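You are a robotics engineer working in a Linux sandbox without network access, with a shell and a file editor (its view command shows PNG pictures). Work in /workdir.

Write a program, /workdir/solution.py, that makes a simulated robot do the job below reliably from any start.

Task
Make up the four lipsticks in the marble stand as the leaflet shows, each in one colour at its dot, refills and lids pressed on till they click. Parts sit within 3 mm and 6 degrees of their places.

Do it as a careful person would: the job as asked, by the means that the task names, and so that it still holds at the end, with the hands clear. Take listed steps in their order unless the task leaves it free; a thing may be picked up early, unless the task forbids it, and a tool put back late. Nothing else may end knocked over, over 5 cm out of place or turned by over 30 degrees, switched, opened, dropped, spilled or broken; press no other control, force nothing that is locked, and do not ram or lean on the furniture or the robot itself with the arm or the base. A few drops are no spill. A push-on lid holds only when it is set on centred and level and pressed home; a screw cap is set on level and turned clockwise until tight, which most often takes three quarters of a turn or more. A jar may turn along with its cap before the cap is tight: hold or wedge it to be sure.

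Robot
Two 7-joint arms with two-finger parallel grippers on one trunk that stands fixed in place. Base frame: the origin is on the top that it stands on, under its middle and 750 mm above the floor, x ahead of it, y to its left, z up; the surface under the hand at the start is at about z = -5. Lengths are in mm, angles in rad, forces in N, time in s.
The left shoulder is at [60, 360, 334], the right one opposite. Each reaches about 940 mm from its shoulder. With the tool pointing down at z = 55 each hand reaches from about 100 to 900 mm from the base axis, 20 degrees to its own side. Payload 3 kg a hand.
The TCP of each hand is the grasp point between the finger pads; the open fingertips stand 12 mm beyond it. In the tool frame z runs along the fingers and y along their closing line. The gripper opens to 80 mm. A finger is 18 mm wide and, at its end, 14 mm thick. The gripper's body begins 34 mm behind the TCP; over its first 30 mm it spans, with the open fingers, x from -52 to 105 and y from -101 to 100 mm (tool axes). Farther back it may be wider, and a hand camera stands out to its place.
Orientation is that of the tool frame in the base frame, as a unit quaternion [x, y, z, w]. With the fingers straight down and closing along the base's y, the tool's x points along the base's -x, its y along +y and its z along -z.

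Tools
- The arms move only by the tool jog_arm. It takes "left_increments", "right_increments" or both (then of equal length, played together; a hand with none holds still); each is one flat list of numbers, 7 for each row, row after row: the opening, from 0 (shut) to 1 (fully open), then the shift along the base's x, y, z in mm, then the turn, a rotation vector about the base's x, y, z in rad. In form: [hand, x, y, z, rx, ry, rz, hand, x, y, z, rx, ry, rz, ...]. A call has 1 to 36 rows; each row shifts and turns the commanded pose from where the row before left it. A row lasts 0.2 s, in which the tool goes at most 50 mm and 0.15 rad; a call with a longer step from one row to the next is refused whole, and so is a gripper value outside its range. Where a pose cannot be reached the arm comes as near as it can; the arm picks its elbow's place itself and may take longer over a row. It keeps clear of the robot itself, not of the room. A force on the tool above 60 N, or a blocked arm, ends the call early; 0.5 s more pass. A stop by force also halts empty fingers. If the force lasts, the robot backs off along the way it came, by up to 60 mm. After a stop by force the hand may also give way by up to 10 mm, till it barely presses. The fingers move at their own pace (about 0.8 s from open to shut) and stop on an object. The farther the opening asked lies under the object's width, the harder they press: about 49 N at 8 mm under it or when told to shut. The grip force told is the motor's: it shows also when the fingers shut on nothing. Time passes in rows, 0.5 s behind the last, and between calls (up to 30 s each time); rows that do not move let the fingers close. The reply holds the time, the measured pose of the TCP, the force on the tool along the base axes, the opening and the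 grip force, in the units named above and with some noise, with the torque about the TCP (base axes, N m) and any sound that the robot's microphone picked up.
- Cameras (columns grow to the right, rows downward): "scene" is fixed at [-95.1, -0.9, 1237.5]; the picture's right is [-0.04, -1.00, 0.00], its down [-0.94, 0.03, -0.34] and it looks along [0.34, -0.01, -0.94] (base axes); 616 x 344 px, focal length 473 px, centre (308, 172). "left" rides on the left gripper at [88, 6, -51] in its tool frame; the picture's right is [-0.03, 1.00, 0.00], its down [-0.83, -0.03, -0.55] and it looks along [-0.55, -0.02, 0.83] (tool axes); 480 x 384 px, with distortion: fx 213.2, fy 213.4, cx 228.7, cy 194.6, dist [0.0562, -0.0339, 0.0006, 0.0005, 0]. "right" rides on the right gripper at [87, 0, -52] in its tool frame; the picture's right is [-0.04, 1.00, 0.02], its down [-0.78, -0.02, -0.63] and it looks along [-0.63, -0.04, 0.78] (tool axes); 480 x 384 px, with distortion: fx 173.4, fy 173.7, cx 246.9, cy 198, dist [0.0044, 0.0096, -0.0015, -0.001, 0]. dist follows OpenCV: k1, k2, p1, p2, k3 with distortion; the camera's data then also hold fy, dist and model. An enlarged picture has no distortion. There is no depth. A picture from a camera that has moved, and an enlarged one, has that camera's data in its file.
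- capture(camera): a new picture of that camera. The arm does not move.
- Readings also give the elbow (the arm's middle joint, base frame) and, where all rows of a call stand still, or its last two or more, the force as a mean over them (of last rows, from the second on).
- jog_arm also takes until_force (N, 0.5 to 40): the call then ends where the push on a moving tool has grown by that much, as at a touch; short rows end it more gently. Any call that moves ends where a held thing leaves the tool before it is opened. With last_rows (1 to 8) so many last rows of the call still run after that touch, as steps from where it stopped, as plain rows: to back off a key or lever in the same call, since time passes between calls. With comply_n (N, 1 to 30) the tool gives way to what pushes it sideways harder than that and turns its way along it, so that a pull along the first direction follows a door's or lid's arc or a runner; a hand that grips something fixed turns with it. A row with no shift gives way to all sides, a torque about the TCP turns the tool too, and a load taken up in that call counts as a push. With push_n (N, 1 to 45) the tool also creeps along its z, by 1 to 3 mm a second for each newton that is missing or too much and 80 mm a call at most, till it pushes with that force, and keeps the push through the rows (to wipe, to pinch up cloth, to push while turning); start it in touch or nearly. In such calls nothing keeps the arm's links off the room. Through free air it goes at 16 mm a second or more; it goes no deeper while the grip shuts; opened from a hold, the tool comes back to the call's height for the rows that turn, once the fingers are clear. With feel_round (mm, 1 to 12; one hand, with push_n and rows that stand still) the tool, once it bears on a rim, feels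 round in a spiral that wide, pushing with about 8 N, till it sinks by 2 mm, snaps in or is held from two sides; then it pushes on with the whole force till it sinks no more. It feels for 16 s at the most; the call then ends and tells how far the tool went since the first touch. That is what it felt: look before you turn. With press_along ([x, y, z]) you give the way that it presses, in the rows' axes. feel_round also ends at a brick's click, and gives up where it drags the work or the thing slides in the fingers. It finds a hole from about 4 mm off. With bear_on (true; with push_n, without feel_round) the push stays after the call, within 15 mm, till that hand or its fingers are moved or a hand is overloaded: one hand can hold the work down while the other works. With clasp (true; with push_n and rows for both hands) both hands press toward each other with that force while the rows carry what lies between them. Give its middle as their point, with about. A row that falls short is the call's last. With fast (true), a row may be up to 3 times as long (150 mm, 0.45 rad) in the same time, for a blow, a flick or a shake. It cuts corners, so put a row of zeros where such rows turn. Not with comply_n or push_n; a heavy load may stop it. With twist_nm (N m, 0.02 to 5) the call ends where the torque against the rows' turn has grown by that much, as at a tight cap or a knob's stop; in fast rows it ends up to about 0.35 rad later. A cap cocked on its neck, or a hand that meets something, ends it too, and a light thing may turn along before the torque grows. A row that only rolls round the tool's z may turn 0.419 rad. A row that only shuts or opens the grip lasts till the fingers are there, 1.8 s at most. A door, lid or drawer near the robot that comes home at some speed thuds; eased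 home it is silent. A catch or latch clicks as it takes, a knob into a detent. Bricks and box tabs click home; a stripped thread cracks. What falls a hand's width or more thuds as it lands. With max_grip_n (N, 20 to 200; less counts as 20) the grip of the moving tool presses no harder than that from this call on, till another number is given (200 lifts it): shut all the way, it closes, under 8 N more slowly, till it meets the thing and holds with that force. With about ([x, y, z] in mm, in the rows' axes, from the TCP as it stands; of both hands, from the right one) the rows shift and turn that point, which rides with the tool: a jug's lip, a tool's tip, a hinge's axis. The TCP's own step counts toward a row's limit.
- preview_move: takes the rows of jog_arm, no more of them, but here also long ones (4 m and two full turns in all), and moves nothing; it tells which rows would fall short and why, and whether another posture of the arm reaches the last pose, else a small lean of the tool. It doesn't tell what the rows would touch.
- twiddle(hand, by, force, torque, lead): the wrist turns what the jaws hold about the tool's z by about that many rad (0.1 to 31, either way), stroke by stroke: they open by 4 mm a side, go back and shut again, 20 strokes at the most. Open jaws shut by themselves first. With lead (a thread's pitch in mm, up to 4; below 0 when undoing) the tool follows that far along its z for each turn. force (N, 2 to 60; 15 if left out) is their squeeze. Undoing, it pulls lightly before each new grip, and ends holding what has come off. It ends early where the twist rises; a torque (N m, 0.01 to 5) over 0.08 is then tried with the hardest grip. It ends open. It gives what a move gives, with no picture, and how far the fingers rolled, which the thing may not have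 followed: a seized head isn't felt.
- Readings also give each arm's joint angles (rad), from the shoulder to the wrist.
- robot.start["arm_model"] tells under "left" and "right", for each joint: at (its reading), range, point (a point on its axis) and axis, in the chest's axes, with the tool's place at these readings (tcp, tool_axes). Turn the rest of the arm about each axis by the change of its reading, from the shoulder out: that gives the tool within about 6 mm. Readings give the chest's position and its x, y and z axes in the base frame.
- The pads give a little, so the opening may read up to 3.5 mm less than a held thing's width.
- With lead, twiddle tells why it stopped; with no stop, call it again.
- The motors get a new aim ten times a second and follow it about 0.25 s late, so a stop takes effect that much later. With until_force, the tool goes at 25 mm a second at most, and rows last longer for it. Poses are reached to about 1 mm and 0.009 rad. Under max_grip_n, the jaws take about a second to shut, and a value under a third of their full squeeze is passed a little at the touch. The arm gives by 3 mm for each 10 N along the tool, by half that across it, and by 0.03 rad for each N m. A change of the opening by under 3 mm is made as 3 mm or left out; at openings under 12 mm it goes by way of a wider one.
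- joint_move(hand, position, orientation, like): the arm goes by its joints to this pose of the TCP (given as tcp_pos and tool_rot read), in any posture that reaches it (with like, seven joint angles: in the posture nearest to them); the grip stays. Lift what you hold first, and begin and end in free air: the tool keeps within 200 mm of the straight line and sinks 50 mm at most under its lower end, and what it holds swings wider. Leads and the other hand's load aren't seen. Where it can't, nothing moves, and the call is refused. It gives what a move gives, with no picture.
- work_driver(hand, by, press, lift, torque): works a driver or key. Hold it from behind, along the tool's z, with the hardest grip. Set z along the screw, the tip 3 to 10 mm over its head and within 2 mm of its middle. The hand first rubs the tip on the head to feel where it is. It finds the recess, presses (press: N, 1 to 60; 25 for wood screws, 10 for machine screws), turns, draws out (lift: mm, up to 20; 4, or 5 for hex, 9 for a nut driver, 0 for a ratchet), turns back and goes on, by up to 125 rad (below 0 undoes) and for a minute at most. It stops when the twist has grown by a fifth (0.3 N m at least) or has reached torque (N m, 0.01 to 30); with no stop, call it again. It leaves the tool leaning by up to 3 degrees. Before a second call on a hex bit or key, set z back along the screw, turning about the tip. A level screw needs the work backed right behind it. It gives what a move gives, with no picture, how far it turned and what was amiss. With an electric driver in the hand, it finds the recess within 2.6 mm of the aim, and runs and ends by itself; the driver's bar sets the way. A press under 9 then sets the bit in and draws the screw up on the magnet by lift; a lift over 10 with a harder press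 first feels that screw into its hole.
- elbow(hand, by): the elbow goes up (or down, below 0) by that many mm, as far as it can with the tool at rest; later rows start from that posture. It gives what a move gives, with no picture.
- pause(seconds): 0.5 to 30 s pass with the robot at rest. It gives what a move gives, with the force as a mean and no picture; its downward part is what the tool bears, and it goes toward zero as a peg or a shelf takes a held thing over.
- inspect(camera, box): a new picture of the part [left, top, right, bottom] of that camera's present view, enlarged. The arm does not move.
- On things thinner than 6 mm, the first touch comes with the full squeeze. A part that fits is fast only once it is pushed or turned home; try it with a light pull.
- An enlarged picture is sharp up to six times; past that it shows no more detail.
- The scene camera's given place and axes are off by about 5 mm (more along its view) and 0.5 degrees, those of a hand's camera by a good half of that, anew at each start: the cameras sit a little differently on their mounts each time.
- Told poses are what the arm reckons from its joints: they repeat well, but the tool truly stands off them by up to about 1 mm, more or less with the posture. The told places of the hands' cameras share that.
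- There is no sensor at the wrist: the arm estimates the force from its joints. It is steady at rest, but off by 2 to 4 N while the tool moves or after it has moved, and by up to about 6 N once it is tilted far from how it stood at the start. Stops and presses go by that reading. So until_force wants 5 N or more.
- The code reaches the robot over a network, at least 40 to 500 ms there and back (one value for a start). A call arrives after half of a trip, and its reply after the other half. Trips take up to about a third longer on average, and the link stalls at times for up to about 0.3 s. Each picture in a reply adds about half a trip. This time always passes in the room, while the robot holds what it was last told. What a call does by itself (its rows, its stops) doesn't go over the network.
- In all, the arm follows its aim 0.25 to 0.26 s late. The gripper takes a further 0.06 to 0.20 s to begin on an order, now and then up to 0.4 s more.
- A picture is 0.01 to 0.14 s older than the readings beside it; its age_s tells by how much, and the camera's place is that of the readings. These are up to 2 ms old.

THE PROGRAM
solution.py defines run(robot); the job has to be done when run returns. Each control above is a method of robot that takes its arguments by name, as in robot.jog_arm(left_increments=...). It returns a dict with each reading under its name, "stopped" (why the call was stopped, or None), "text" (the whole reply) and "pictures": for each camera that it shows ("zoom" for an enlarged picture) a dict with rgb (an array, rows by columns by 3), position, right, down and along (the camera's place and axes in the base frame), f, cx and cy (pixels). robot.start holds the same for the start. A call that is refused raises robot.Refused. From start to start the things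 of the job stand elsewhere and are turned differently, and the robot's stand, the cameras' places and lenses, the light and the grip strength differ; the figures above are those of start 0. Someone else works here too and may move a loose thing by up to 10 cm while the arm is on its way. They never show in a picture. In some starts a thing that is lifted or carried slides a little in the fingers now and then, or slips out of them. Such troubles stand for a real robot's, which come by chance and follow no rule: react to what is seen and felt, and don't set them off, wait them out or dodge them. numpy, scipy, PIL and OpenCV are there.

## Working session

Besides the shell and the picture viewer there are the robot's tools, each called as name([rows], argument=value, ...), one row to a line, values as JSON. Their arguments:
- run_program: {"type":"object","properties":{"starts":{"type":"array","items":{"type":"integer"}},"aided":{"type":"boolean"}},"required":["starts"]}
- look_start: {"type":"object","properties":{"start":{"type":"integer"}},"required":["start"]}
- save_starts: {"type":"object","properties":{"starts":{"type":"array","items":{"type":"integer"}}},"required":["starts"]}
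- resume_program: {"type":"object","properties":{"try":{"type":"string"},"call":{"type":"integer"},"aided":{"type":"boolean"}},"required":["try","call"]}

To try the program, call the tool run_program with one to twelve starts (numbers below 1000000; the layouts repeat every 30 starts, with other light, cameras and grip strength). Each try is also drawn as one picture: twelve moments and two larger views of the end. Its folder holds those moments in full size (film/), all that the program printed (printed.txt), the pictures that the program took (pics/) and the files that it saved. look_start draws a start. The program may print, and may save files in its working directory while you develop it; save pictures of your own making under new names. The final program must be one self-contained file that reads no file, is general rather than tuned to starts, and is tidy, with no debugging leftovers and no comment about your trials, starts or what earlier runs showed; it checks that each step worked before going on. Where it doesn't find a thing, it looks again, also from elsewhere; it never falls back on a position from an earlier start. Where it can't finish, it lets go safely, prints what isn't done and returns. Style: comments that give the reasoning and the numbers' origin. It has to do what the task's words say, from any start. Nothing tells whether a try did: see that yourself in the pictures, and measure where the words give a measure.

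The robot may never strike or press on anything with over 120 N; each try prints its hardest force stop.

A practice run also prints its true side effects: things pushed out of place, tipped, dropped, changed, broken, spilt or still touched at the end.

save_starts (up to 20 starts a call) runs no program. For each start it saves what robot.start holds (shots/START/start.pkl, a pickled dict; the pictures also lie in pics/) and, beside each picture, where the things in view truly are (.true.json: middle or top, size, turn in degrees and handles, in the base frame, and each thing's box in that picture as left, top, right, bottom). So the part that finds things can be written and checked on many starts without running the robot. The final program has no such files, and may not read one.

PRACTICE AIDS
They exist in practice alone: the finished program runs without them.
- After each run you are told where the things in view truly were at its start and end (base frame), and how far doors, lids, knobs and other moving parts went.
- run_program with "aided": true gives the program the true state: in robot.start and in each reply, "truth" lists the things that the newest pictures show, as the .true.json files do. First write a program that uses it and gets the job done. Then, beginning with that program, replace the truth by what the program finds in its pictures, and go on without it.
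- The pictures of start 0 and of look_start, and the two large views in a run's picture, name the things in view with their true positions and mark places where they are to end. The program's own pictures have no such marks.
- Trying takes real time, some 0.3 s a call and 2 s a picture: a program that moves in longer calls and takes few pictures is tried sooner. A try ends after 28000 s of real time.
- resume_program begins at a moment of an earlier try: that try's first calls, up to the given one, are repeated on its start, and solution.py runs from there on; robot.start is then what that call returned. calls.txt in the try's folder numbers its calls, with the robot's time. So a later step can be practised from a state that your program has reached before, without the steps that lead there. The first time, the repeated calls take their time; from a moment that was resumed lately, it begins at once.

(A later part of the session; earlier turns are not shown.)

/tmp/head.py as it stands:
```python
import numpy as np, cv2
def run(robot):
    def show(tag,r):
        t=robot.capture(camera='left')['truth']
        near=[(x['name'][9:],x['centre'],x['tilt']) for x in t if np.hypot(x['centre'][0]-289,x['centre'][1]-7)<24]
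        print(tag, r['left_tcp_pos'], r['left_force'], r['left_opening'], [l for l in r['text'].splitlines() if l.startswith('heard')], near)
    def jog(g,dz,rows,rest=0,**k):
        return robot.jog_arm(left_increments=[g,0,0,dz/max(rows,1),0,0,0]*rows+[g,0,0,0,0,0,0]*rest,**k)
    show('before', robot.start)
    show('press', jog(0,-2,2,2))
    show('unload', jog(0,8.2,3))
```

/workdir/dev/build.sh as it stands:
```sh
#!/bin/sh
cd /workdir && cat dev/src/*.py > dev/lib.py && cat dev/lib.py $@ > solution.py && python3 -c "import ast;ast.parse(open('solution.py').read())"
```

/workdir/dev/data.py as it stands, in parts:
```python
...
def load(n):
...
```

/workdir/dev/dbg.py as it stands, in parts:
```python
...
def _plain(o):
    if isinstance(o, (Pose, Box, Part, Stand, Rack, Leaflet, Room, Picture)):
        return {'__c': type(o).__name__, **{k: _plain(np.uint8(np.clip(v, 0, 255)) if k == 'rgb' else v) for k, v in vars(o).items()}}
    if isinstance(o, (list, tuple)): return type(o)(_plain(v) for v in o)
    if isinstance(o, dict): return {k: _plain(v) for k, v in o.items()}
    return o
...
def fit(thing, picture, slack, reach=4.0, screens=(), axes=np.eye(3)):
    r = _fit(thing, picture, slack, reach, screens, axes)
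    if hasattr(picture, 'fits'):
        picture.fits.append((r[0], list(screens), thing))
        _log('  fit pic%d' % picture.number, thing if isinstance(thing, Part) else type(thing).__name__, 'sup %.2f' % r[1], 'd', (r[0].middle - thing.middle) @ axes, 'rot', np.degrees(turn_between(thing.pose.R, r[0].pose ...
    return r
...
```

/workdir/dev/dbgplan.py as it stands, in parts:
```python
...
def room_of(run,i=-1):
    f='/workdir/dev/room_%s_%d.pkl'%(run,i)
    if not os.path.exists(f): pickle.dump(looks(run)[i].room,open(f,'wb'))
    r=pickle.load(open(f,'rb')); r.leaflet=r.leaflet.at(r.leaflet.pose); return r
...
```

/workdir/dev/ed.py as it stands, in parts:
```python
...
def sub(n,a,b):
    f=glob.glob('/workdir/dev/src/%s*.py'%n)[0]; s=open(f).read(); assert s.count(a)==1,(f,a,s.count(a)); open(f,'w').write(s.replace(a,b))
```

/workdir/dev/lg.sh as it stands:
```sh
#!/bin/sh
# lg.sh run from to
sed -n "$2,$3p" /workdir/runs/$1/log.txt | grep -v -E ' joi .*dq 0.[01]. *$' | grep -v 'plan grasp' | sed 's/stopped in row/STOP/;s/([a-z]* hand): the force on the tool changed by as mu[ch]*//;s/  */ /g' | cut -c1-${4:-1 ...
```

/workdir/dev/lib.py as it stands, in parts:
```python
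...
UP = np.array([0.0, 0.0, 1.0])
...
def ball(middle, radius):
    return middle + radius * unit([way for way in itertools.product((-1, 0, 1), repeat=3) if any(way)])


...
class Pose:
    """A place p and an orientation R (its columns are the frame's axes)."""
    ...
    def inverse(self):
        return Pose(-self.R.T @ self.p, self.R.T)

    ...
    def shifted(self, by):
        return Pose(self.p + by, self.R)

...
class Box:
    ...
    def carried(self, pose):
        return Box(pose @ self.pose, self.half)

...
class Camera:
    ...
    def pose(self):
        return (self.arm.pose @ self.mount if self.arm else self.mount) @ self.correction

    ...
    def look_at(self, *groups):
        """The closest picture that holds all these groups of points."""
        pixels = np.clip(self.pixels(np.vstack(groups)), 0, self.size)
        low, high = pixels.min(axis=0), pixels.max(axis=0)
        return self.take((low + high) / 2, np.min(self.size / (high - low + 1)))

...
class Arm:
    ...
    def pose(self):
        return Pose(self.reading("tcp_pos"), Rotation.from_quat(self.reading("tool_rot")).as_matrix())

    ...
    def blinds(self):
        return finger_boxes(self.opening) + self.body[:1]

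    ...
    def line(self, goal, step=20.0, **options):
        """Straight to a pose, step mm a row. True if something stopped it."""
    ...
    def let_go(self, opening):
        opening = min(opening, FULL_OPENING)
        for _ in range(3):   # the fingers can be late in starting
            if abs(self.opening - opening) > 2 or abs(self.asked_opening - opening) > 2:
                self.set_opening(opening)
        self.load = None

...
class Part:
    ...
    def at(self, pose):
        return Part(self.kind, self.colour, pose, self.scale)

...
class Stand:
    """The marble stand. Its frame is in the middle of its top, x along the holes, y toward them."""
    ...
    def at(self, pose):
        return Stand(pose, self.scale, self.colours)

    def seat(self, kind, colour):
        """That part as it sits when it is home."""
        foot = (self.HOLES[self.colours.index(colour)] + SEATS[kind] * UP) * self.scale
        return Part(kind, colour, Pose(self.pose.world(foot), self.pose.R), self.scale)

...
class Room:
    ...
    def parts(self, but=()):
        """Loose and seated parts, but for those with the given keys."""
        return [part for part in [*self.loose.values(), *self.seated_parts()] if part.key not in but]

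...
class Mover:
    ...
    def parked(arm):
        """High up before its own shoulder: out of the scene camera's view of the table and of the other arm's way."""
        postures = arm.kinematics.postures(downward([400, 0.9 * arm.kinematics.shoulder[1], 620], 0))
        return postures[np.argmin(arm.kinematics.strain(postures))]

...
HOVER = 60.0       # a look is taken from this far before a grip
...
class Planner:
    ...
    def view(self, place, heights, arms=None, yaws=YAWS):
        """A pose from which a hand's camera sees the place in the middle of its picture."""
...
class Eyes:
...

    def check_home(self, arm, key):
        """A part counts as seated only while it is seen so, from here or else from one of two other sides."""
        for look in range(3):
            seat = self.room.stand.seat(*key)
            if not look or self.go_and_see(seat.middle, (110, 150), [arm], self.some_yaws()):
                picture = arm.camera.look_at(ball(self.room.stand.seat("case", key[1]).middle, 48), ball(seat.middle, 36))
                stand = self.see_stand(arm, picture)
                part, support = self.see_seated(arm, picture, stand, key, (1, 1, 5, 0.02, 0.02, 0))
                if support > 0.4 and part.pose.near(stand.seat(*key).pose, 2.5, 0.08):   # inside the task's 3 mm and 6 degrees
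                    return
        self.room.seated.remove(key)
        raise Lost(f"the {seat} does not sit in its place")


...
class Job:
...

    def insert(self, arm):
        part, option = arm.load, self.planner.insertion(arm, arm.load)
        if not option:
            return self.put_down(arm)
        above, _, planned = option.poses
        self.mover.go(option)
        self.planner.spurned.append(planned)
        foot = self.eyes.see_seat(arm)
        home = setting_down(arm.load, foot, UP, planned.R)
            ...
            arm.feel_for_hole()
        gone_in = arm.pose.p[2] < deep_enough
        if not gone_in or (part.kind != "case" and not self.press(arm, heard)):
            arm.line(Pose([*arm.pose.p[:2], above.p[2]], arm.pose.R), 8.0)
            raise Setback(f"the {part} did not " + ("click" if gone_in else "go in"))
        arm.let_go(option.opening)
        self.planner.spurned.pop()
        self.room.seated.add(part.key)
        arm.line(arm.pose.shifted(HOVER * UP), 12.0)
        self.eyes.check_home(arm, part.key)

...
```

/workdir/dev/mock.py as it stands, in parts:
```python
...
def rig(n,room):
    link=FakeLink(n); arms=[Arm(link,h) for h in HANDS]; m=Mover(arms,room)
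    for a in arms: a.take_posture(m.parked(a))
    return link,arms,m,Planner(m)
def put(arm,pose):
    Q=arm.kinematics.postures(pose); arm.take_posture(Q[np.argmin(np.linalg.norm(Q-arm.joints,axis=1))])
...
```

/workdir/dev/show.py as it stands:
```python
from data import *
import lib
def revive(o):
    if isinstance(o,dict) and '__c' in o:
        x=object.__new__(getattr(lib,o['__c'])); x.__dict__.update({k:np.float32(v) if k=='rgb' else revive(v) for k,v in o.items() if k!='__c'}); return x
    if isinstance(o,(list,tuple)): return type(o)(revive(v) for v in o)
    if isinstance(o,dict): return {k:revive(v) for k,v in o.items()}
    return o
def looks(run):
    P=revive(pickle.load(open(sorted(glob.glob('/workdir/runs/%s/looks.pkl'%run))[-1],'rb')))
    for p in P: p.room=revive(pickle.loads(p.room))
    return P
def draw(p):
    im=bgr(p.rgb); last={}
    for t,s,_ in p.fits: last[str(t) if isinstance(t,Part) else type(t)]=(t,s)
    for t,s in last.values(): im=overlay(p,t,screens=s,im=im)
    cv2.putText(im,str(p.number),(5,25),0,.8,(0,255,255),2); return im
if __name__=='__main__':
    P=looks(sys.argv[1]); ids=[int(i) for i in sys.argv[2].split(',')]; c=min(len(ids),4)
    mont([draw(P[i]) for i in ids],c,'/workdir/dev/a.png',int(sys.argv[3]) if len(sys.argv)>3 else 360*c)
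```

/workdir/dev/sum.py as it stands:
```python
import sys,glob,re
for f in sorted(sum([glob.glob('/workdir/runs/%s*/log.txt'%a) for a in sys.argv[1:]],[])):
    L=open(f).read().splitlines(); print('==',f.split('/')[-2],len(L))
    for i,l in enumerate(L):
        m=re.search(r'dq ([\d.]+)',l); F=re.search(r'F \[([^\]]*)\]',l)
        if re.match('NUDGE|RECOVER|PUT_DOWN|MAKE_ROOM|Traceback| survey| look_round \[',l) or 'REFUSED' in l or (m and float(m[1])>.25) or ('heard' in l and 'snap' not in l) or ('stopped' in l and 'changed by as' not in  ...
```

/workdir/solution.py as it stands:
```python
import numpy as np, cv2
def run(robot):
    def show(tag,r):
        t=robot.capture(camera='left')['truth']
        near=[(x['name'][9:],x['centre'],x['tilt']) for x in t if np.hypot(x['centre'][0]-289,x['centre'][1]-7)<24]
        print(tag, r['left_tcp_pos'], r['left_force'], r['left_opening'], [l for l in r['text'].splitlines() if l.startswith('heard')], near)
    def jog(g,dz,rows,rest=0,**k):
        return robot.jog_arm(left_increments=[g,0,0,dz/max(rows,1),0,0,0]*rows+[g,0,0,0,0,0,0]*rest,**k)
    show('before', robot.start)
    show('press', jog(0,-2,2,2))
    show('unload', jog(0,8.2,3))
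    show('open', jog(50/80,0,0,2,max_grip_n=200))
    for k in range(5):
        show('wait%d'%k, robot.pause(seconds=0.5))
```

```bash
cd /workdir; cat /tmp/head.py > solution.py; cat >> solution.py <<'E'
    ims=[]
    def pic():
        p=robot.inspect(camera='left', box=[130,150,330,310])['pictures']['zoom']['rgb']
        ims.append(cv2.resize(np.ascontiguousarray(np.uint8(p)[...,::-1]),(640,512)))
    pic()
    show('open', jog(34/80,0,0,2,max_grip_n=200)); pic()
    show('close', jog(0,0,0,2,max_grip_n=20))
    show('close', jog(0,0,0,2,max_grip_n=20))
    show('open', jog(34/80,0,0,2,max_grip_n=200)); pic()
    show('down', jog(34/80,-3,2,2))
    show('up', jog(34/80,3,2,2))
    show('roll', robot.jog_arm(left_increments=[34/80,0,0,0,0,0,0.1]*4+[34/80,0,0,0,0,0,0]*2))
    show('up', jog(34/80,5,2,2))
    cv2.imwrite('exp.png', np.hstack(ims))
E
```

```text
(no output)
```

resume_program(try="028_start15", call=388, aided=true)

```text
start 15: the program ran to its end; ended at 713 s after 24 calls; force stops 0; side effects: orange lid is still touched; picture: runs/032_start15/film.png
truly, at the start (base frame, mm): lipstick stand middle [287.0, 33.0, 5.0], turned 113.0 degrees; lipstick case middle [406.0, 194.0, 12.0], turned -50.0 degrees; lipstick case middle [367.0, 257.0, 12.0], turned -38.0 degrees; lipstick case middle [219.0, 322.0, 12.0], turned -137.0 degrees; lipstick case middle [167.0, -175.0, 12.0], turned 107.0 degrees; lipstick refill middle [414.0, 42.0, 29.0], turned -137.0 degrees; lipstick lid middle [295.0, -316.0, 5.0], turned -103.0 degrees; lipstick refill middle [473.0, -108.0, 2.0], turned 40.0 degrees; lipstick lid middle [460.0, -187.0, 5.0], turned 96.0 degrees; lipstick refill middle [480.0, 211.0, 2.0], turned -19.0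 degrees; lipstick lid middle [349.0, -169.0, 5.0], turned 44.0 degrees; lipstick refill middle [424.0, -9.0, 29.0], turned -154.0 degrees; lipstick lid middle [402.0, 310.0, 5.0], turned 52.0 degrees; leaflet middle [618.0, 30.0, 119.0], turned -94.0 degrees; refill rack middle [419.0, 16.0, 3.0], turned -79.0 degrees; small petal ring middle [928.0, -258.0, 13.0], turned 127.0 degrees
truly, at the end (base frame, mm): lipstick stand middle [288.0, 34.0, 5.0], turned 113.0 degrees; lipstick case middle [311.0, -42.0, 20.0], turned -50.0 degrees; lipstick case middle [289.0, 7.0, 25.0], turned 166.0 degrees; lipstick case middle [270.0, 55.0, 20.0], turned 119.0 degrees; lipstick case middle [249.0, 104.0, 20.0], turned 135.0 degrees; lipstick refill middle [311.0, -42.0, 52.0], turned -96.0 degrees; lipstick lid middle [295.0, -316.0, 5.0], turned -103.0 degrees; lipstick lid middle [286.0, 7.0, 69.0], turned 158.0 degrees; lipstick lid middle [270.0, 55.0, 64.0], turned 56.0 degrees; lipstick refill middle [249.0, 104.0, 52.0], turned 161.0 degrees; lipstick lid middle [402.0, 310.0, 5.0], turned 52.0 degrees; refill rack middle [419.0, 16.0, 3.0], turned -79.0 degrees; leaflet middle [618.0, 30.0, 119.0], turned -94.0 degrees
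before [290.2, 5.2, 82.7] [-2.1, 2.7, 25.3] 23.8 [] [('case', [291.0, 6.0, 20.0], 1), ('lid', [291.0, 6.0, 65.0], 0)]
press [289.6, 5.7, 79.5] [-3.2, 2.4, 24.3] 23.8 ['heard: snap'] [('case', [291.0, 6.0, 20.0], 0), ('lid', [291.0, 6.0, 64.0], 0)]
unload [288.7, 6.9, 79.8] [0.9, -1.6, 4.4] 23.8 [] [('case', [290.0, 7.0, 20.0], 0), ('lid', [290.0, 8.0, 64.0], 0)]
open [288.7, 7.5, 79.6] [0.4, -0.8, 1.5] 33.9 [] [('case', [290.0, 7.0, 21.0], 4), ('lid', [287.0, 9.0, 65.0], 4)]
close [288.7, 7.2, 79.8] [0.0, 0.2, 4.0] 24.1 [] [('case', [290.0, 7.0, 20.0], 1), ('lid', [290.0, 8.0, 64.0], 1)]
close [288.7, 7.1, 79.8] [0.1, 0.3, 4.0] 24.1 [] [('case', [291.0, 7.0, 20.0], 1), ('lid', [290.0, 8.0, 64.0], 1)]
open [288.7, 7.0, 79.5] [0.0, 0.0, 3.3] 33.9 [] [('case', [290.0, 7.0, 21.0], 4), ('lid', [287.0, 8.0, 65.0], 4)]
down [289.5, 7.0, 79.3] [-0.5, 0.8, 9.0] 34.2 [] [('case', [290.0, 7.0, 20.0], 4), ('lid', [287.0, 8.0, 65.0], 4)]
up [289.0, 7.0, 79.5] [0.5, 0.5, 1.6] 33.9 [] [('case', [290.0, 7.0, 21.0], 4), ('lid', [287.0, 8.0, 65.0], 4)]
roll [289.3, 6.9, 79.5] [-0.5, -1.4, -0.5] 33.9 [] [('case', [289.0, 7.0, 21.0], 4), ('lid', [287.0, 7.0, 65.0], 4)]
up [289.3, 6.7, 84.3] [-0.3, 0.1, -1.0] 33.9 [] [('case', [289.0, 7.0, 25.0], 4), ('lid', [286.0, 7.0, 69.0], 4)]
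```

View /workdir/runs/032_start15/exp.png

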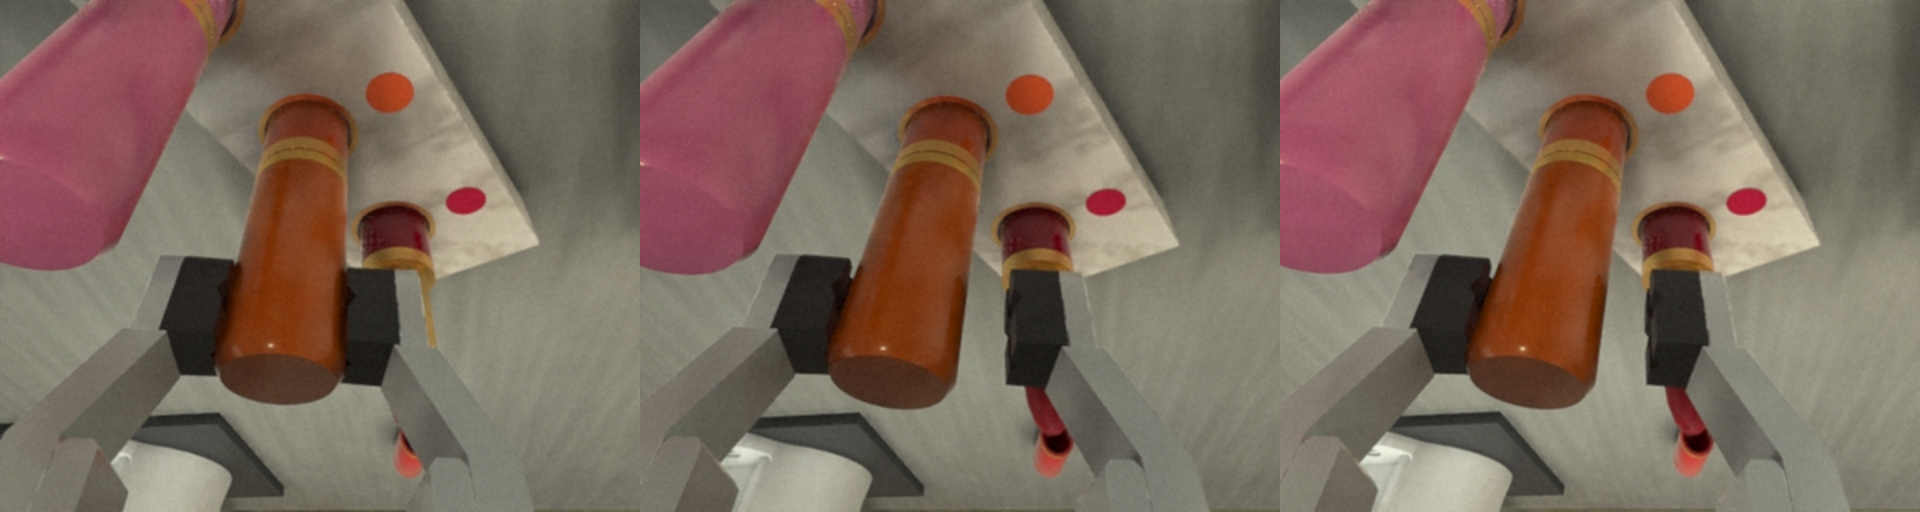

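```bash
cd /workdir; cat /tmp/head.py > solution.py; cat >> solution.py <<'E'
    from scipy.spatial.transform import Rotation
    R=Rotation.from_quat(robot.start['left_tool_rot']).as_matrix(); print(R.round(2).T)
    g=34/80
    def mv(v,rows=2,**k): return robot.jog_arm(left_increments=[g,*map(float,R@np.array(v)/rows),0,0,0]*rows+[g,0,0,0,0,0,0]*2,**k)
    show('open', jog(g,0,0,2,max_grip_n=200))
    show('up', jog(g,8,2,2))
    show('wait', robot.pause(seconds=4))
    show('y+5', mv([0,5,0]))
    show('y+9', mv([0,4,0]))
    show('y0', mv([0,-9,0]))
    show('x+5', mv([5,0,0]))
    show('x-5', mv([-10,0,0]))
    show('x0', mv([5,0,0]))
E
```

```text
(no output)
```

resume_program(try="028_start15", call=388, aided=true)

```text
start 15: the program ran to its end; ended at 717 s after 23 calls; force stops 0; side effects: the hand isn't clear of orange lid; picture: runs/033_start15/film.png
truly, at the start (base frame, mm): lipstick stand middle [287.0, 33.0, 5.0], turned 113.0 degrees; lipstick case middle [406.0, 194.0, 12.0], turned -50.0 degrees; lipstick case middle [367.0, 257.0, 12.0], turned -38.0 degrees; lipstick case middle [219.0, 322.0, 12.0], turned -137.0 degrees; lipstick case middle [167.0, -175.0, 12.0], turned 107.0 degrees; lipstick refill middle [414.0, 42.0, 29.0], turned -137.0 degrees; lipstick lid middle [295.0, -316.0, 5.0], turned -103.0 degrees; lipstick refill middle [473.0, -108.0, 2.0], turned 40.0 degrees; lipstick lid middle [460.0, -187.0, 5.0], turned 96.0 degrees; lipstick refill middle [480.0, 211.0, 2.0], turned -19.0 degrees; lipstick lid middle [349.0, -169.0, 5.0], turned 44.0 degrees; lipstick refill middle [424.0, -9.0, 29.0], turned -154.0 degrees; lipstick lid middle [402.0, 310.0, 5.0], turned 52.0 degrees; leaflet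 middle [618.0, 30.0, 119.0], turned -94.0 degrees; refill rack middle [419.0, 16.0, 3.0], turned -79.0 degrees; small petal ring middle [928.0, -258.0, 13.0], turned 127.0 degrees
truly, at the end (base frame, mm): lipstick stand middle [290.0, 37.0, 5.0], turned 114.0 degrees; lipstick case middle [314.0, -39.0, 20.0], turned -49.0 degrees; lipstick case middle [293.0, 10.0, 20.0], turned 142.0 degrees; lipstick case middle [272.0, 58.0, 20.0], turned 120.0 degrees; lipstick case middle [250.0, 106.0, 20.0], turned 136.0 degrees; lipstick refill middle [314.0, -39.0, 52.0], turned -95.0 degrees; lipstick lid middle [295.0, -316.0, 5.0], turned -103.0 degrees; lipstick lid middle [293.0, 10.0, 64.0], turned 134.0 degrees; lipstick lid middle [272.0, 58.0, 64.0], turned 57.0 degrees; lipstick refill middle [250.0, 106.0, 52.0], turned 162.0 degrees; lipstick lid middle [402.0, 310.0, 5.0], turned 52.0 degrees; refill rack middle [419.0, 16.0, 3.0], turned -79.0 degrees; leaflet middle [618.0, 30.0, 119.0], turned -94.0 degrees
before [290.2, 5.2, 82.7] [-2.1, 2.7, 25.3] 23.8 [] [('case', [291.0, 6.0, 20.0], 1), ('lid', [291.0, 6.0, 65.0], 0)]
press [289.6, 5.7, 79.5] [-3.2, 2.4, 24.3] 23.8 ['heard: snap'] [('case', [291.0, 6.0, 20.0], 0), ('lid', [291.0, 6.0, 64.0], 0)]
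unload [288.7, 6.9, 79.8] [0.8, -1.6, 4.3] 23.8 [] [('case', [290.0, 7.0, 20.0], 0), ('lid', [290.0, 8.0, 64.0], 0)]
[[ 0.26  0.97 -0.  ]
 [ 0.97 -0.26  0.  ]
 [ 0.   -0.   -1.  ]]
open [288.7, 7.5, 79.6] [1.2, -1.7, 1.8] 33.9 [] [('case', [290.0, 7.0, 21.0], 4), ('lid', [287.0, 9.0, 65.0], 4)]
up [288.7, 7.2, 87.0] [1.2, -1.1, 1.0] 33.9 [] [('case', [289.0, 8.0, 28.0], 4), ('lid', [286.0, 9.0, 72.0], 4)]
wait [288.7, 7.2, 86.9] [1.3, -1.0, 0.7] 33.9 [] [('case', [289.0, 8.0, 28.0], 4), ('lid', [286.0, 9.0, 72.0], 4)]
y+5 [293.6, 6.3, 86.7] [-0.1, -1.3, 0.6] 33.9 [] [('case', [290.0, 7.0, 27.0], 1), ('lid', [290.0, 8.0, 71.0], 1)]
y+9 [297.1, 5.1, 86.8] [-1.1, 0.6, -0.3] 34.2 [] [('case', [293.0, 7.0, 27.0], 1), ('lid', [293.0, 7.0, 71.0], 1)]
y0 [289.3, 7.2, 87.1] [-0.1, -0.1, 0.1] 33.9 [] [('case', [291.0, 8.0, 28.0], 5), ('lid', [287.0, 9.0, 73.0], 5)]
x+5 [290.0, 11.9, 87.4] [-0.4, -0.8, -0.3] 33.9 [] [('case', [292.0, 11.0, 29.0], 5), ('lid', [288.0, 13.0, 73.0], 5)]
x-5 [287.7, 2.3, 87.2] [-1.3, -0.8, 0.3] 33.9 [] [('case', [293.0, 10.0, 20.0], 0), ('lid', [293.0, 10.0, 64.0], 0)]
x0 [288.7, 7.5, 87.4] [-1.7, -0.5, 0.7] 33.9 [] [('case', [293.0, 10.0, 20.0], 0), ('lid', [293.0, 10.0, 64.0], 0)]
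```

```bash
cd /workdir/dev; cat ed.py
python3 - <<'E'
from ed import sub
sub('80','''    def check_home(self, arm, key):''','''    def has_risen(self, arm, key, rise):
        """Whether a part that was let go in its seat has come up with the hand."""
        stand = self.room.stand
        picture = arm.camera.look_at(ball(stand.seat(*key).middle, 36))
        screens = [stand.box] + self.room.parts([key]) + [box.carried(arm.pose) for box in arm.blinds()]
        down, up = (fit(stand.seat(*key).at(stand.seat(*key).pose.shifted(lift * UP)), picture,
                        (3, 3, 0.5, 0.06, 0.06, 0), 5.0, screens)[1] for lift in (0, rise))
        return up > down

    def check_home(self, arm, key):''')
sub('90','''    def insert(self, arm):''','''    def come_off(self, arm, key):
        """Rise from a seated part. Should it cling to a pad, it is wiped off while its hole still guides it."""
        rise = 8.0   # half the depth of a hole
        raised = arm.pose.shifted(rise * UP)
        arm.line(raised, 4.0, rest=1)
        for stroke in (6, 8, 10, 10):   # 10 mm keep the fingers off the neighbours
            if not self.eyes.has_risen(arm, key, rise):
                break
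            for side in (1, -1, 0):
                arm.line(raised.shifted(side * stroke * raised.R[:, 0]), 4.0)
        arm.line(raised.shifted((HOVER - rise) * UP), 12.0)

    def insert(self, arm):''')
sub('90','''        arm.line(arm.pose.shifted(HOVER * UP), 12.0)
        self.eyes.check_home''','''        self.come_off(arm, part.key)
        self.eyes.check_home''')
E
./build.sh; python3 - <<'E'
from show import *
P=looks('028_start15'); p=P[68]; r=p.room
m=p.tool.inverse()@p.pose
open('/tmp/t.py','w').write('''
def run(robot):
    job=Job(robot); room=job.room; arm=job.arms[0]
    room.table=%r; room.stand=Stand(Pose(%r,%r),%r,%r); room.seated=%r
    arm.camera.correction=arm.camera.mount.inverse()@Pose(%r,%r)
    arm.asked_opening=0
    arm.jog(-2*UP,np.zeros(3),2,rest=2); arm.jog(8.2*UP,np.zeros(3),3); arm.aim=arm.pose
    arm.let_go(33.9); room.seated.add(('lid',1))
    try: job.come_off(arm,('lid',1))
    finally: pickle.dump(_plain(_PICS), open('looks.pkl', 'wb'))
'''%(float(r.table),P[69].room.stand.pose.p.tolist(),P[69].room.stand.pose.R.tolist(),float(r.stand.scale),[int(c) for c in r.stand.colours],{(k,int(c)) for k,c in r.seated},m.p.tolist(),m.R.tolist()))
E
./build.sh dev/dbg.py /tmp/t.py
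```

```text
import glob
def sub(n,a,b):
    f=glob.glob('/workdir/dev/src/%s*.py'%n)[0]; s=open(f).read(); assert s.count(a)==1,(f,a,s.count(a)); open(f,'w').write(s.replace(a,b))
```

resume_program(try="028_start15", call=388, aided=true)

```text
start 15: the program ran to its end; ended at 706 s after 13 calls; force stops 0; side effects: none; picture: runs/034_start15/film.png
truly, at the start (base frame, mm): lipstick stand middle [287.0, 33.0, 5.0], turned 113.0 degrees; lipstick case middle [406.0, 194.0, 12.0], turned -50.0 degrees; lipstick case middle [367.0, 257.0, 12.0], turned -38.0 degrees; lipstick case middle [219.0, 322.0, 12.0], turned -137.0 degrees; lipstick case middle [167.0, -175.0, 12.0], turned 107.0 degrees; lipstick refill middle [414.0, 42.0, 29.0], turned -137.0 degrees; lipstick lid middle [295.0, -316.0, 5.0], turned -103.0 degrees; lipstick refill middle [473.0, -108.0, 2.0], turned 40.0 degrees; lipstick lid middle [460.0, -187.0, 5.0], turned 96.0 degrees; lipstick refill middle [480.0, 211.0, 2.0], turned -19.0 degrees; lipstick lid middle [349.0, -169.0, 5.0], turned 44.0 degrees; lipstick refill middle [424.0, -9.0, 29.0], turned -154.0 degrees; lipstick lid middle [402.0, 310.0, 5.0], turned 52.0 degrees; leaflet middle [618.0, 30.0, 119.0], turned -94.0 degrees; refill rack middle [419.0, 16.0, 3.0], turned -79.0 degrees; small petal ring middle [928.0, -258.0, 13.0], turned 127.0 degrees
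truly, at the end (base frame, mm): lipstick stand middle [288.0, 39.0, 5.0], turned 113.0 degrees; lipstick case middle [312.0, -37.0, 20.0], turned -49.0 degrees; lipstick case middle [291.0, 11.0, 20.0], turned 144.0 degrees; lipstick case middle [270.0, 60.0, 20.0], turned 119.0 degrees; lipstick case middle [250.0, 108.0, 20.0], turned 136.0 degrees; lipstick refill middle [312.0, -37.0, 52.0], turned -95.0 degrees; lipstick lid middle [295.0, -316.0, 5.0], turned -103.0 degrees; lipstick lid middle [291.0, 11.0, 64.0], turned 136.0 degrees; lipstick lid middle [270.0, 60.0, 64.0], turned 56.0 degrees; lipstick refill middle [250.0, 108.0, 52.0], turned 162.0 degrees; lipstick lid middle [402.0, 310.0, 5.0], turned 52.0 degrees; refill rack middle [419.0, 16.0, 3.0], turned -79.0 degrees; leaflet middle [618.0, 30.0, 119.0], turned -94.0 degrees
```

```bash
cd /workdir/dev; ./lg.sh 034_start15 1 60
```

```text
 #4 696s jog l [289.5 5.9 79.5] F [-2.5 1.9 23.6] o 23.8 heard: snap
 #5 697s jog l [288.7 7. 79.8] F [ 0.3 -1.1 5.7] o 23.8 
 #6 698s jog l [288.5 7. 79.4] F [-0.2 -0.3 5.4] o 33.9 
 #7 700s jog l [288.9 7.2 86.8] F [ 0.2 -0.5 -0.5] o 33.9 
 fit pic0 orange lid sup 0.64 d [-3.2 -0.1 0.1] rot [-3. -2.2 -0. ]
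 fit pic0 orange lid sup 0.89 d [-2.9 1.6 -0.1] rot [-1.3 -3.3 0. ]
 #9 701s jog l [290.8 12.3 86.8] F [ 0.5 -1.3 0.7] o 33.9 
 #10 702s jog l [287.6 1.5 87.2] F [0.1 1.2 0.4] o 33.9 
 #11 704s jog l [289.4 7.1 87. ] F [-0.3 0.6 0.5] o 33.9 
 fit pic1 orange lid sup 0.91 d [ 1.3 3.7 -0.1] rot [ 0.5 -0.2 0. ]
 fit pic1 orange lid sup 0.47 d [ 1.1 3.3 -0. ] rot [ 0.4 -0.1 0. ]
 #13 706s jog l [288.8 7.4 138.9] F [0.1 0. 0.2] o 33.9 
```

```bash
cd /workdir/dev; sed -n 712,730p ../runs/028_start13/log.txt | cut -c1-190; grep -h -E "REFUSED|blocked|dq [1-9]|dq 0.[4-9]" ../runs/02[68]_start*/log.txt /dev/null | cut -c1-220 | head -40
```

```text
  fit pic73 pink lid sup 0.98 d [-0.2 -0.2 -0. ] rot [ 0.  -0.3  0. ]
   #425 694s jog l [404.5 116.5 172.7] F [-0.3 -1.2  2.4] o 35.5  
   #426 697s jog l [387.   83.1 154.2] F [ 0.6 -1.1  2.4] o 35.5  
   #427 698s jog l [387.2  83.3 154.2] F [ 0.8 -1.   2.4] o 21.8  
   #428 699s jog l [387.1  83.3 154.2] F [ 0.8 -1.   2.3] o 21.8  
   #429 700s jog r [371.9  55.8 143.3] F [-0.1 -1.1  0.2] o 31.1  
   #430 701s jog r [360.6  34.  174.4] F [0.2 1.5 0.5] o 31.1  
INSERT left
   #431 703s joi r [370.4  45.2 290.2] F [ 0.  -0.2  0.2] o 31.1  dq 0.15 
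   #432 705s joi r [360.1  35.  305.1] F [-1.5 -1.   0.5] o 31.1  dq 0.14 
   #433 707s joi r [534.1  24.4 566.8] F [-2.9 -0.2  0.3] o 31.1  dq 0.07 
   #434 709s joi r [482.6 -89.2 667.6] F [-0.8 -0.8  1.2] o 31.1  dq 0.02 
   #435 710s joi r [ 478.3 -100.   663.9] F [0.4 0.4 1.6] o 31.1  dq 0.84 stopped (right hand): the arm was blocked; the commanded pose is now t
RECOVER the right arm was held up on its way
INSERT left
   #436 712s joi r [ 399.7 -324.1  620.9] F [-0.7  1.8  0.8] o 31.1  dq 0.00 
   #437 715s joi l [345.8  82.2 144.2] F [-1.5 -3.1  2. ] o 21.8  dq 0.12 
   #438 717s joi l [342.1  25.6 189.7] F [ 0.7 -0.5 -1.5] o 21.8  dq 0.01 
   #439 718s joi l [341.8  25.  139.9] F [-0.6 -1.   1.6] o 21.8  dq 0.17 
   #105 REFUSED joint_move was refused: it found no way there; nothing moved
   #193 REFUSED joint_move was refused: it found no way there; nothing moved
   #90 221s joi r [229.2 129.7  97.1] F [-0.1 -1.2  1. ] o 0.0  dq 1.09 stopped (right hand): the held thing left the tool; the commanded pose
   #226 398s joi l [ 372.8 -171.2   94.8] F [0.4 0.9 1.3] o 0.0  dq 2.34 stopped (left hand): the held thing left the tool; the commanded pose 
   #435 REFUSED joint_move was refused: it found no way there; nothing moved
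   #439 REFUSED joint_move was refused: it found no way there; nothing moved
   #25 30s joi l [330.6  52.5 131.1] F [-0.3 -0.8 -1.6] o 80.0  dq 1.15 
   #435 710s joi r [ 478.3 -100.   663.9] F [0.4 0.4 1.6] o 31.1  dq 0.84 stopped (right hand): the arm was blocked; the commanded pose is now t
   #299 542s joi l [ 348.4 -141.6   85.9] F [-0.8 -1.1  0.6] o 0.0  dq 1.82 stopped (left hand): the held thing left the tool; the commanded pose 
   #426 778s joi r [  95.5 -391.   791.6] F [-1.6  0.2  1.1] o 33.3  dq 0.45 
   #427 781s joi r [-140.3 -282.5  766. ] F [0.9 0.2 3.6] o 33.3  dq 1.63 
   #428 REFUSED joint_move was refused: it found no way there; nothing moved
   #432 REFUSED joint_move was refused: it found no way there; nothing moved
   #716 1340s joi l [-121.9  138.   527.4] F [-0.5  0.2  2.1] o 33.3  dq 0.50 
   #877 REFUSED joint_move was refused: it found no way there; nothing moved
   #1249 2337s joi l [ 24.6 214.8 663.1] F [-0.9 -0.3  1.3] o 33.3  dq 0.60 
   #1338 REFUSED joint_move was refused: it found no way there; nothing moved
   #1355 REFUSED joint_move was refused: it found no way there; nothing moved
   #1436 2662s joi l [-254.1  216.5  563.2] F [ 1.  -0.1  1.9] o 33.3  dq 0.44 
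   #1486 REFUSED joint_move was refused: it found no way there; nothing moved
   #331 REFUSED joint_move was refused: it found no way there; nothing moved
   #335 REFUSED joint_move was refused: it found no way there; nothing moved
```

```bash
cd /workdir/dev; python3 - <<'E'
import json,glob,numpy as np
P=[]
for f in sorted(glob.glob('/workdir/shots/*/pics/*scene.true.json')+glob.glob('/workdir/shots/*/*scene.true.json')):
    t=json.load(open(f)); t=t if isinstance(t,list) else t.get('things',t)
    P+=[x['centre'][:2] for x in t if x['name'] in('lipstick case','lipstick lid','lipstick refill')]
P=np.array(P); print(len(P),P.min(0),P.max(0)); print(P[np.argsort(P[:,0])[:14]].tolist())
E
python3 sum.py 028 | cut -c1-220; sed -n 1,40p dbgplan.py
```

```text
360 [  26. -510.] [577. 498.]
[[26.0, -106.0], [75.0, 187.0], [86.0, -157.0], [103.0, -146.0], [116.0, 155.0], [124.0, -39.0], [124.0, 196.0], [124.0, -253.0], [129.0, 14.0], [131.0, 226.0], [132.0, -53.0], [134.0, -214.0], [138.0, 89.0], [142.0, -217.0]]
== 028_start11 663
127  look_round [ 284.3 -190.8   12.9]
132 RECOVER the orange case is not where it was
228    #149 244s joi r [449.2 -90.4 180.9] F [ 0.5 -0.4 -3.5] o 11.8  dq 0.30 
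== 028_start12 822
167  look_round [472.8 184.   10.2]
172 RECOVER the purple case is not where it was
341 PUT_DOWN right
421 PUT_DOWN left
525    #349 607s joi r [ 316.1 -131.5  129.3] F [-1.6  1.1  0.1] o 21.7  dq 0.26 
588 PUT_DOWN left
676    #435 REFUSED joint_move was refused: it found no way there; nothing moved
680    #439 REFUSED joint_move was refused: it found no way there; nothing moved
682    #441 765s jog r [411.3 121.  345.1] F [-0.3  2.   2.2] o 0.0  stopped in row 5 (right hand): the held thing left the tool; the comma heard: thud
684 RECOVER the pink lid has slipped out of the right hand
685  survey
== 028_start13 745
15    #25 30s joi l [330.6  52.5 131.1] F [-0.3 -0.8 -1.6] o 80.0  dq 1.15 
263 PUT_DOWN left
584 PUT_DOWN left
608    #359 599s jog r [ 400.1 -322.9  620. ] F [-0.2  0.3  1. ] o 35.5  stopped in row 1 (left hand): the held thing left the tool; the comman
611 RECOVER the orange lid has slipped out of the left hand
612  survey
724    #435 710s joi r [ 478.3 -100.   663.9] F [0.4 0.4 1.6] o 31.1  dq 0.84 stopped (right hand): the arm was blocked; the commanded pose is now t
725 RECOVER the right arm was held up on its way
== 028_start15 2539
216 PUT_DOWN right
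331    #194 362s jog r [249.4 103.3  56.3] F [ 0.2 -0.8  2.6] o 18.5  stopped in row 5 (right hand): it sank and bears again, or is held fro
392 RECOVER the red refill has shifted in the left hand
433 PUT_DOWN left
547    #299 542s joi l [ 348.4 -141.6   85.9] F [-0.8 -1.1  0.6] o 0.0  dq 1.82 stopped (left hand): the held thing left the tool; the commanded pose 
549 RECOVER the pink lid has slipped out of the left hand
551  survey
679 RECOVER the orange lid does not sit in its place
680  survey
711    #426 778s joi r [  95.5 -391.   791.6] F [-1.6  0.2  1.1] o 33.3  dq 0.45 
712    #427 781s joi r [-140.3 -282.5  766. ] F [0.9 0.2 3.6] o 33.3  dq 1.63 
713    #428 REFUSED joint_move was refused: it found no way there; nothing moved
717    #432 REFUSED joint_move was refused: it found no way there; nothing moved
720    #435 791s jog r [-184.1  -68.7  680.3] F [-1.1 -0.2  1.8] o 33.3   right hand out of reach, approached as far as the arm can: row 4 (row 4: the arm would meet the robot's body; short by 8
721 RECOVER the right arm was held up on its way
722  survey
792  look_round [235.4 -63.9   4. ]
797 RECOVER the orange lid is not where it was
798  survey
831    #522 982s joi l [ 302.6 -166.3  362.5] F [-1.5  0.1  0.1] o 37.8  dq 0.30 
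897 RECOVER the stand has been moved
962    #601 1125s jog r [310.3 -40.3 107. ] F [-1.4  1.1  1.8] o 23.8  stopped in row 5 (right hand): it sank and bears again, or is held fro
964 RECOVER the red lid did not go in
971 RECOVER the red lid has shifted in the right hand
972 PUT_DOWN right
1026  look_round [300.6 -72.9  17.1]
1031 RECOVER the orange lid is not where it was
1048 PUT_DOWN left
1153 RECOVER the stand has been moved
1192 RECOVER the orange refill does not sit in its place
1193  survey
1214    #716 1340s joi l [-121.9  138.   527.4] F [-0.5  0.2  2.1] o 33.3  dq 0.50 
1303  survey
1389  survey
1404 RECOVER the left arm finds no clear way
1405  survey
1421    #877 REFUSED joint_move was refused: it found no way there; nothing moved
1505  survey
1553    #978 1822s joi l [281.8 -42.7 249.9] F [ 0.6  0.3 -0.1] o 33.3  dq 0.32 
1614  survey
1689    #1071 2000s joi l [578.8 461.2 332.1] F [-0.5 -0.9 -0.8] o 33.3  dq 0.27 
1701  survey
1754 RECOVER the right arm finds no clear way
1755  survey
1845  survey
1880 RECOVER the right arm finds no clear way
1881  survey
1899    #1249 2337s joi l [ 24.6 214.8 663.1] F [-0.9 -0.3  1.3] o 33.3  dq 0.60 
1992  survey
2012    #1338 REFUSED joint_move was refused: it found no way there; nothing moved
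2032    #1355 REFUSED joint_move was refused: it found no way there; nothing moved
2033    #1356 2530s jog l [-154.8   65.1  869.7] F [-0.3  1.   0.5] o 33.3   left hand out of reach, approached as far as the arm can: row 2 (row 2: the arm would meet the robot's body; short by 
2105  survey
2137    #1436 2662s joi l [-254.1  216.5  563.2] F [ 1.  -0.1  1.9] o 33.3  dq 0.44 
2156 RECOVER the right arm finds no clear way
2157  survey
2193    #1486 REFUSED joint_move was refused: it found no way there; nothing moved
2255  survey
2347  survey
2437  survey
2531 PUT_DOWN right
== 028_start16 711
15    #25 34s joi l [359.6  68.8 123.9] F [ 0.2  0.3 -0.5] o 79.9  dq 0.27 
559    #331 REFUSED joint_move was refused: it found no way there; nothing moved
563    #335 REFUSED joint_move was refused: it found no way there; nothing moved
628 PUT_DOWN left
== 028_start17 837
222 PUT_DOWN left
460 PUT_DOWN left
583    #338 698s joi r [374.1  -0.6 195.4] F [0.2 1.4 0.7] o 22.1  dq 0.27 
628 PUT_DOWN left
773 PUT_DOWN left
from show import *
from mock import rig,put
import time
def room_of(run,i=-1):
    f='/workdir/dev/room_%s_%d.pkl'%(run,i)
    if not os.path.exists(f): pickle.dump(looks(run)[i].room,open(f,'wb'))
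    r=pickle.load(open(f,'rb')); r.leaflet=r.leaflet.at(r.leaflet.pose); return r
def desc(o): return 'none' if not o else '%s cost %.1f w %.1f o %.1f z %s x %s'%(o.arm.hand,o.cost,o.width,o.opening,o.poses[0].R[:,2],o.poses[0].R[:,0])
def reasons(m,part,grips):
    C=collections.Counter(); best=[]
    for g in grips:
        for arm in m.arms:
            poses=[backed(g.pose,HOVER),*(g.pose.shifted(l*UP) for l in (0,20,75))]
            gap=m.room_gap(Hand(arm,[p.p for p in poses],[p.R for p in poses],g.span+9),[part.key])
            if gap.min()<1: C[arm.hand,'room',int(gap.argmin())]+=1; continue
            Q=[arm.kinematics.postures(p) for p in poses]
            if not all(map(len,Q)): C[arm.hand,'ik']+=1; continue
            st=max(arm.kinematics.strain(q).min() for q in Q)
            rg=min(m.robot_gap(arm,q[::3],g.span+9,None,m.parked(m.partner(arm))).max() for q in Q)
            C[arm.hand,'robot' if rg<2 else 'ok?']+=1; best.append((round(rg,1),round(st,1),round(gap.min(),1),arm.hand,g.pose.R[:,2].round(2).tolist(),g.pose.R[:,0].round(2).tolist()))
    print(dict(C)); [print('  ',*b) for b in sorted(best)[::-1][:5]]
if __name__=='__main__':
  for run,key in (('023_start27',('case',3)),('023_start10',('lid',2))):
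    room=room_of(run); link,arms,m,pl=rig(int(run.split('start')[1]),room); part=room.loose[key]; print(run,part,part.middle,part.axis)
    reasons(m,part,list((standing_grips if abs(part.axis[2])>.7 else crosswise_grips)(part)))/workdir/dev/sum.py:6: SyntaxWarning: invalid escape sequence '\['
  if re.match('NUDGE|RECOVER|PUT_DOWN|MAKE_ROOM|Traceback| survey| look_round \[',l) or 'REFUSED' in l or (m and float(m[1])>.25) or ('heard' in l and 'snap' not in l) or ('stopped' in l and 'changed by as' not in l) or 'reach' in l or 'short' in l or (F and max(abs(float(v)) for v in F[1].split()[:2])>14): print(i+1,l[:190])
```

```bash
cd /workdir/dev; sed -i "s/re.match('NUDGE/re.match(r'NUDGE/" sum.py; sed -n 668,683p ../runs/028_start12/log.txt | cut -c1-130; sed -n 553,568p ../runs/028_start16/log.txt | cut -c1-130; cat > t30.py <<'E'
from dbgplan import *
room=room_of('028_start15',60); link,arms,m,pl=rig(15,room)
for a in arms: put(link,a,m.parked(a)) if put.__code__.co_argcount==3 else put(a,m.parked(a))
for spot in [(170, 120), (400, 0), (400, 250), (260, 420), (260, -400),(20, 150),(70,150),(580, 400), (580, -330)]:
    out=[]
    for yaw in YAWS[::2]:
        o=pl.view(np.array([*spot,room.table]),(210,280),None,[yaw]); out.append('%s%.1f'%(o.arm.hand[0],o.cost) if o else '-')
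    print(spot,*out)
E
python3 t30.py
```

```text
   #429 747s jog r [  91.2 -153.6    7.7] F [0.1 1.  1.4] o 20.9  
   #430 748s jog r [  91.1 -153.6    7.7] F [0.1 0.9 1.3] o 20.9  
   #431 749s jog r [  91.4 -153.3   27.9] F [-0.1  0.4 -0.7] o 20.9  
   #432 751s jog r [  91.7 -153.9   82.7] F [-0.2  0.3 -0.4] o 20.9  
HAND_OVER right
  plan handover right -> ok 0.3s
   #433 752s jog l [400.1 324.2 619.8] F [ 0.3  1.  -0.6] o 36.5  
   #434 755s joi r [ 104.2 -144.8  114.6] F [-0.7 -0.6  0.2] o 20.9  dq 0.08 
   #435 REFUSED joint_move was refused: it found no way there; nothing moved
   #436 758s jog r [146.1 -53.5 132.2] F [-1.  -0.4  0.3] o 20.9  
   #437 760s jog r [206.1  23.7 169.5] F [-1.1  0.1  1.1] o 20.9  
   #438 761s jog r [275.7  80.7 223.3] F [-1.3  1.2  1.4] o 20.9  
   #439 REFUSED joint_move was refused: it found no way there; nothing moved
   #440 763s jog r [350.6 113.  286.3] F [-0.5  1.2  1.4] o 20.9  
   #441 765s jog r [411.3 121.  345.1] F [-0.3  2.   2.2] o 0.0  stopped in row 5 (right hand): the held thing left the tool; the 
   #442 766s jog r [411.4 121.  345.3] F [-0.2  2.1  2.1] o 39.9  
   #327 579s jog l [334.8 349.7   7. ] F [ 0.2 -0.2  0.5] o 21.2  
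   #328 581s jog l [334.6 349.6  27.1] F [ 0.5  0.4 -1.9] o 21.2  
   #329 582s jog l [334.4 349.8  81.6] F [ 1.6 -0.5 -0.3] o 21.2  
HAND_OVER left
  plan handover left -> ok 1.6s
   #330 586s jog r [ 400.2 -323.5  620.2] F [0.9 0.7 0.1] o 36.5  
   #331 REFUSED joint_move was refused: it found no way there; nothing moved
   #332 588s jog l [430.6 307.4  92.2] F [1.  1.3 0.1] o 21.2  
   #333 590s jog l [498.4 283.  107.1] F [-1.2  1.1 -0.3] o 21.2  
   #334 591s jog l [529.5 262.2 116.9] F [0.6 0.3 0.8] o 21.2  
   #335 REFUSED joint_move was refused: it found no way there; nothing moved
   #336 593s jog l [610.2 142.5 149.8] F [ 0.6  0.8 -1.5] o 21.2  
   #337 594s jog l [586.9 146.9 145. ] F [-0.6  1.2 -0.1] o 21.2  
   #338 596s jog l [460.3  87.2 137.6] F [ 0.6  1.3 -1.6] o 21.2  
   #339 599s joi r [475.6 -67.9 431.5] F [1.7 2.4 0.4] o 36.5  dq 0.01 
   #340 601s joi r [459.5   0.3 175.7] F [3.3 3.9 1.5] o 36.5  dq 0.08 Traceback (most recent call last):
  File "/workdir/dev/t30.py", line 3, in <module>
    for a in arms: put(link,a,m.parked(a)) if put.__code__.co_argcount==3 else put(a,m.parked(a))
                                                                               ~~~^^^^^^^^^^^^^^^
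  File "/workdir/dev/mock.py", line 14, in put
    Q=arm.kinematics.postures(pose); arm.take_posture(Q[np.argmin(np.linalg.norm(Q-arm.joints,axis=1))])
  File "/workdir/dev/lib.py", line 174, in postures
    x, y, z = (pose.R * np.outer(self.mirror, self.mirror)).T
               ^^^^^^
AttributeError: 'numpy.ndarray' object has no attribute 'R'
```

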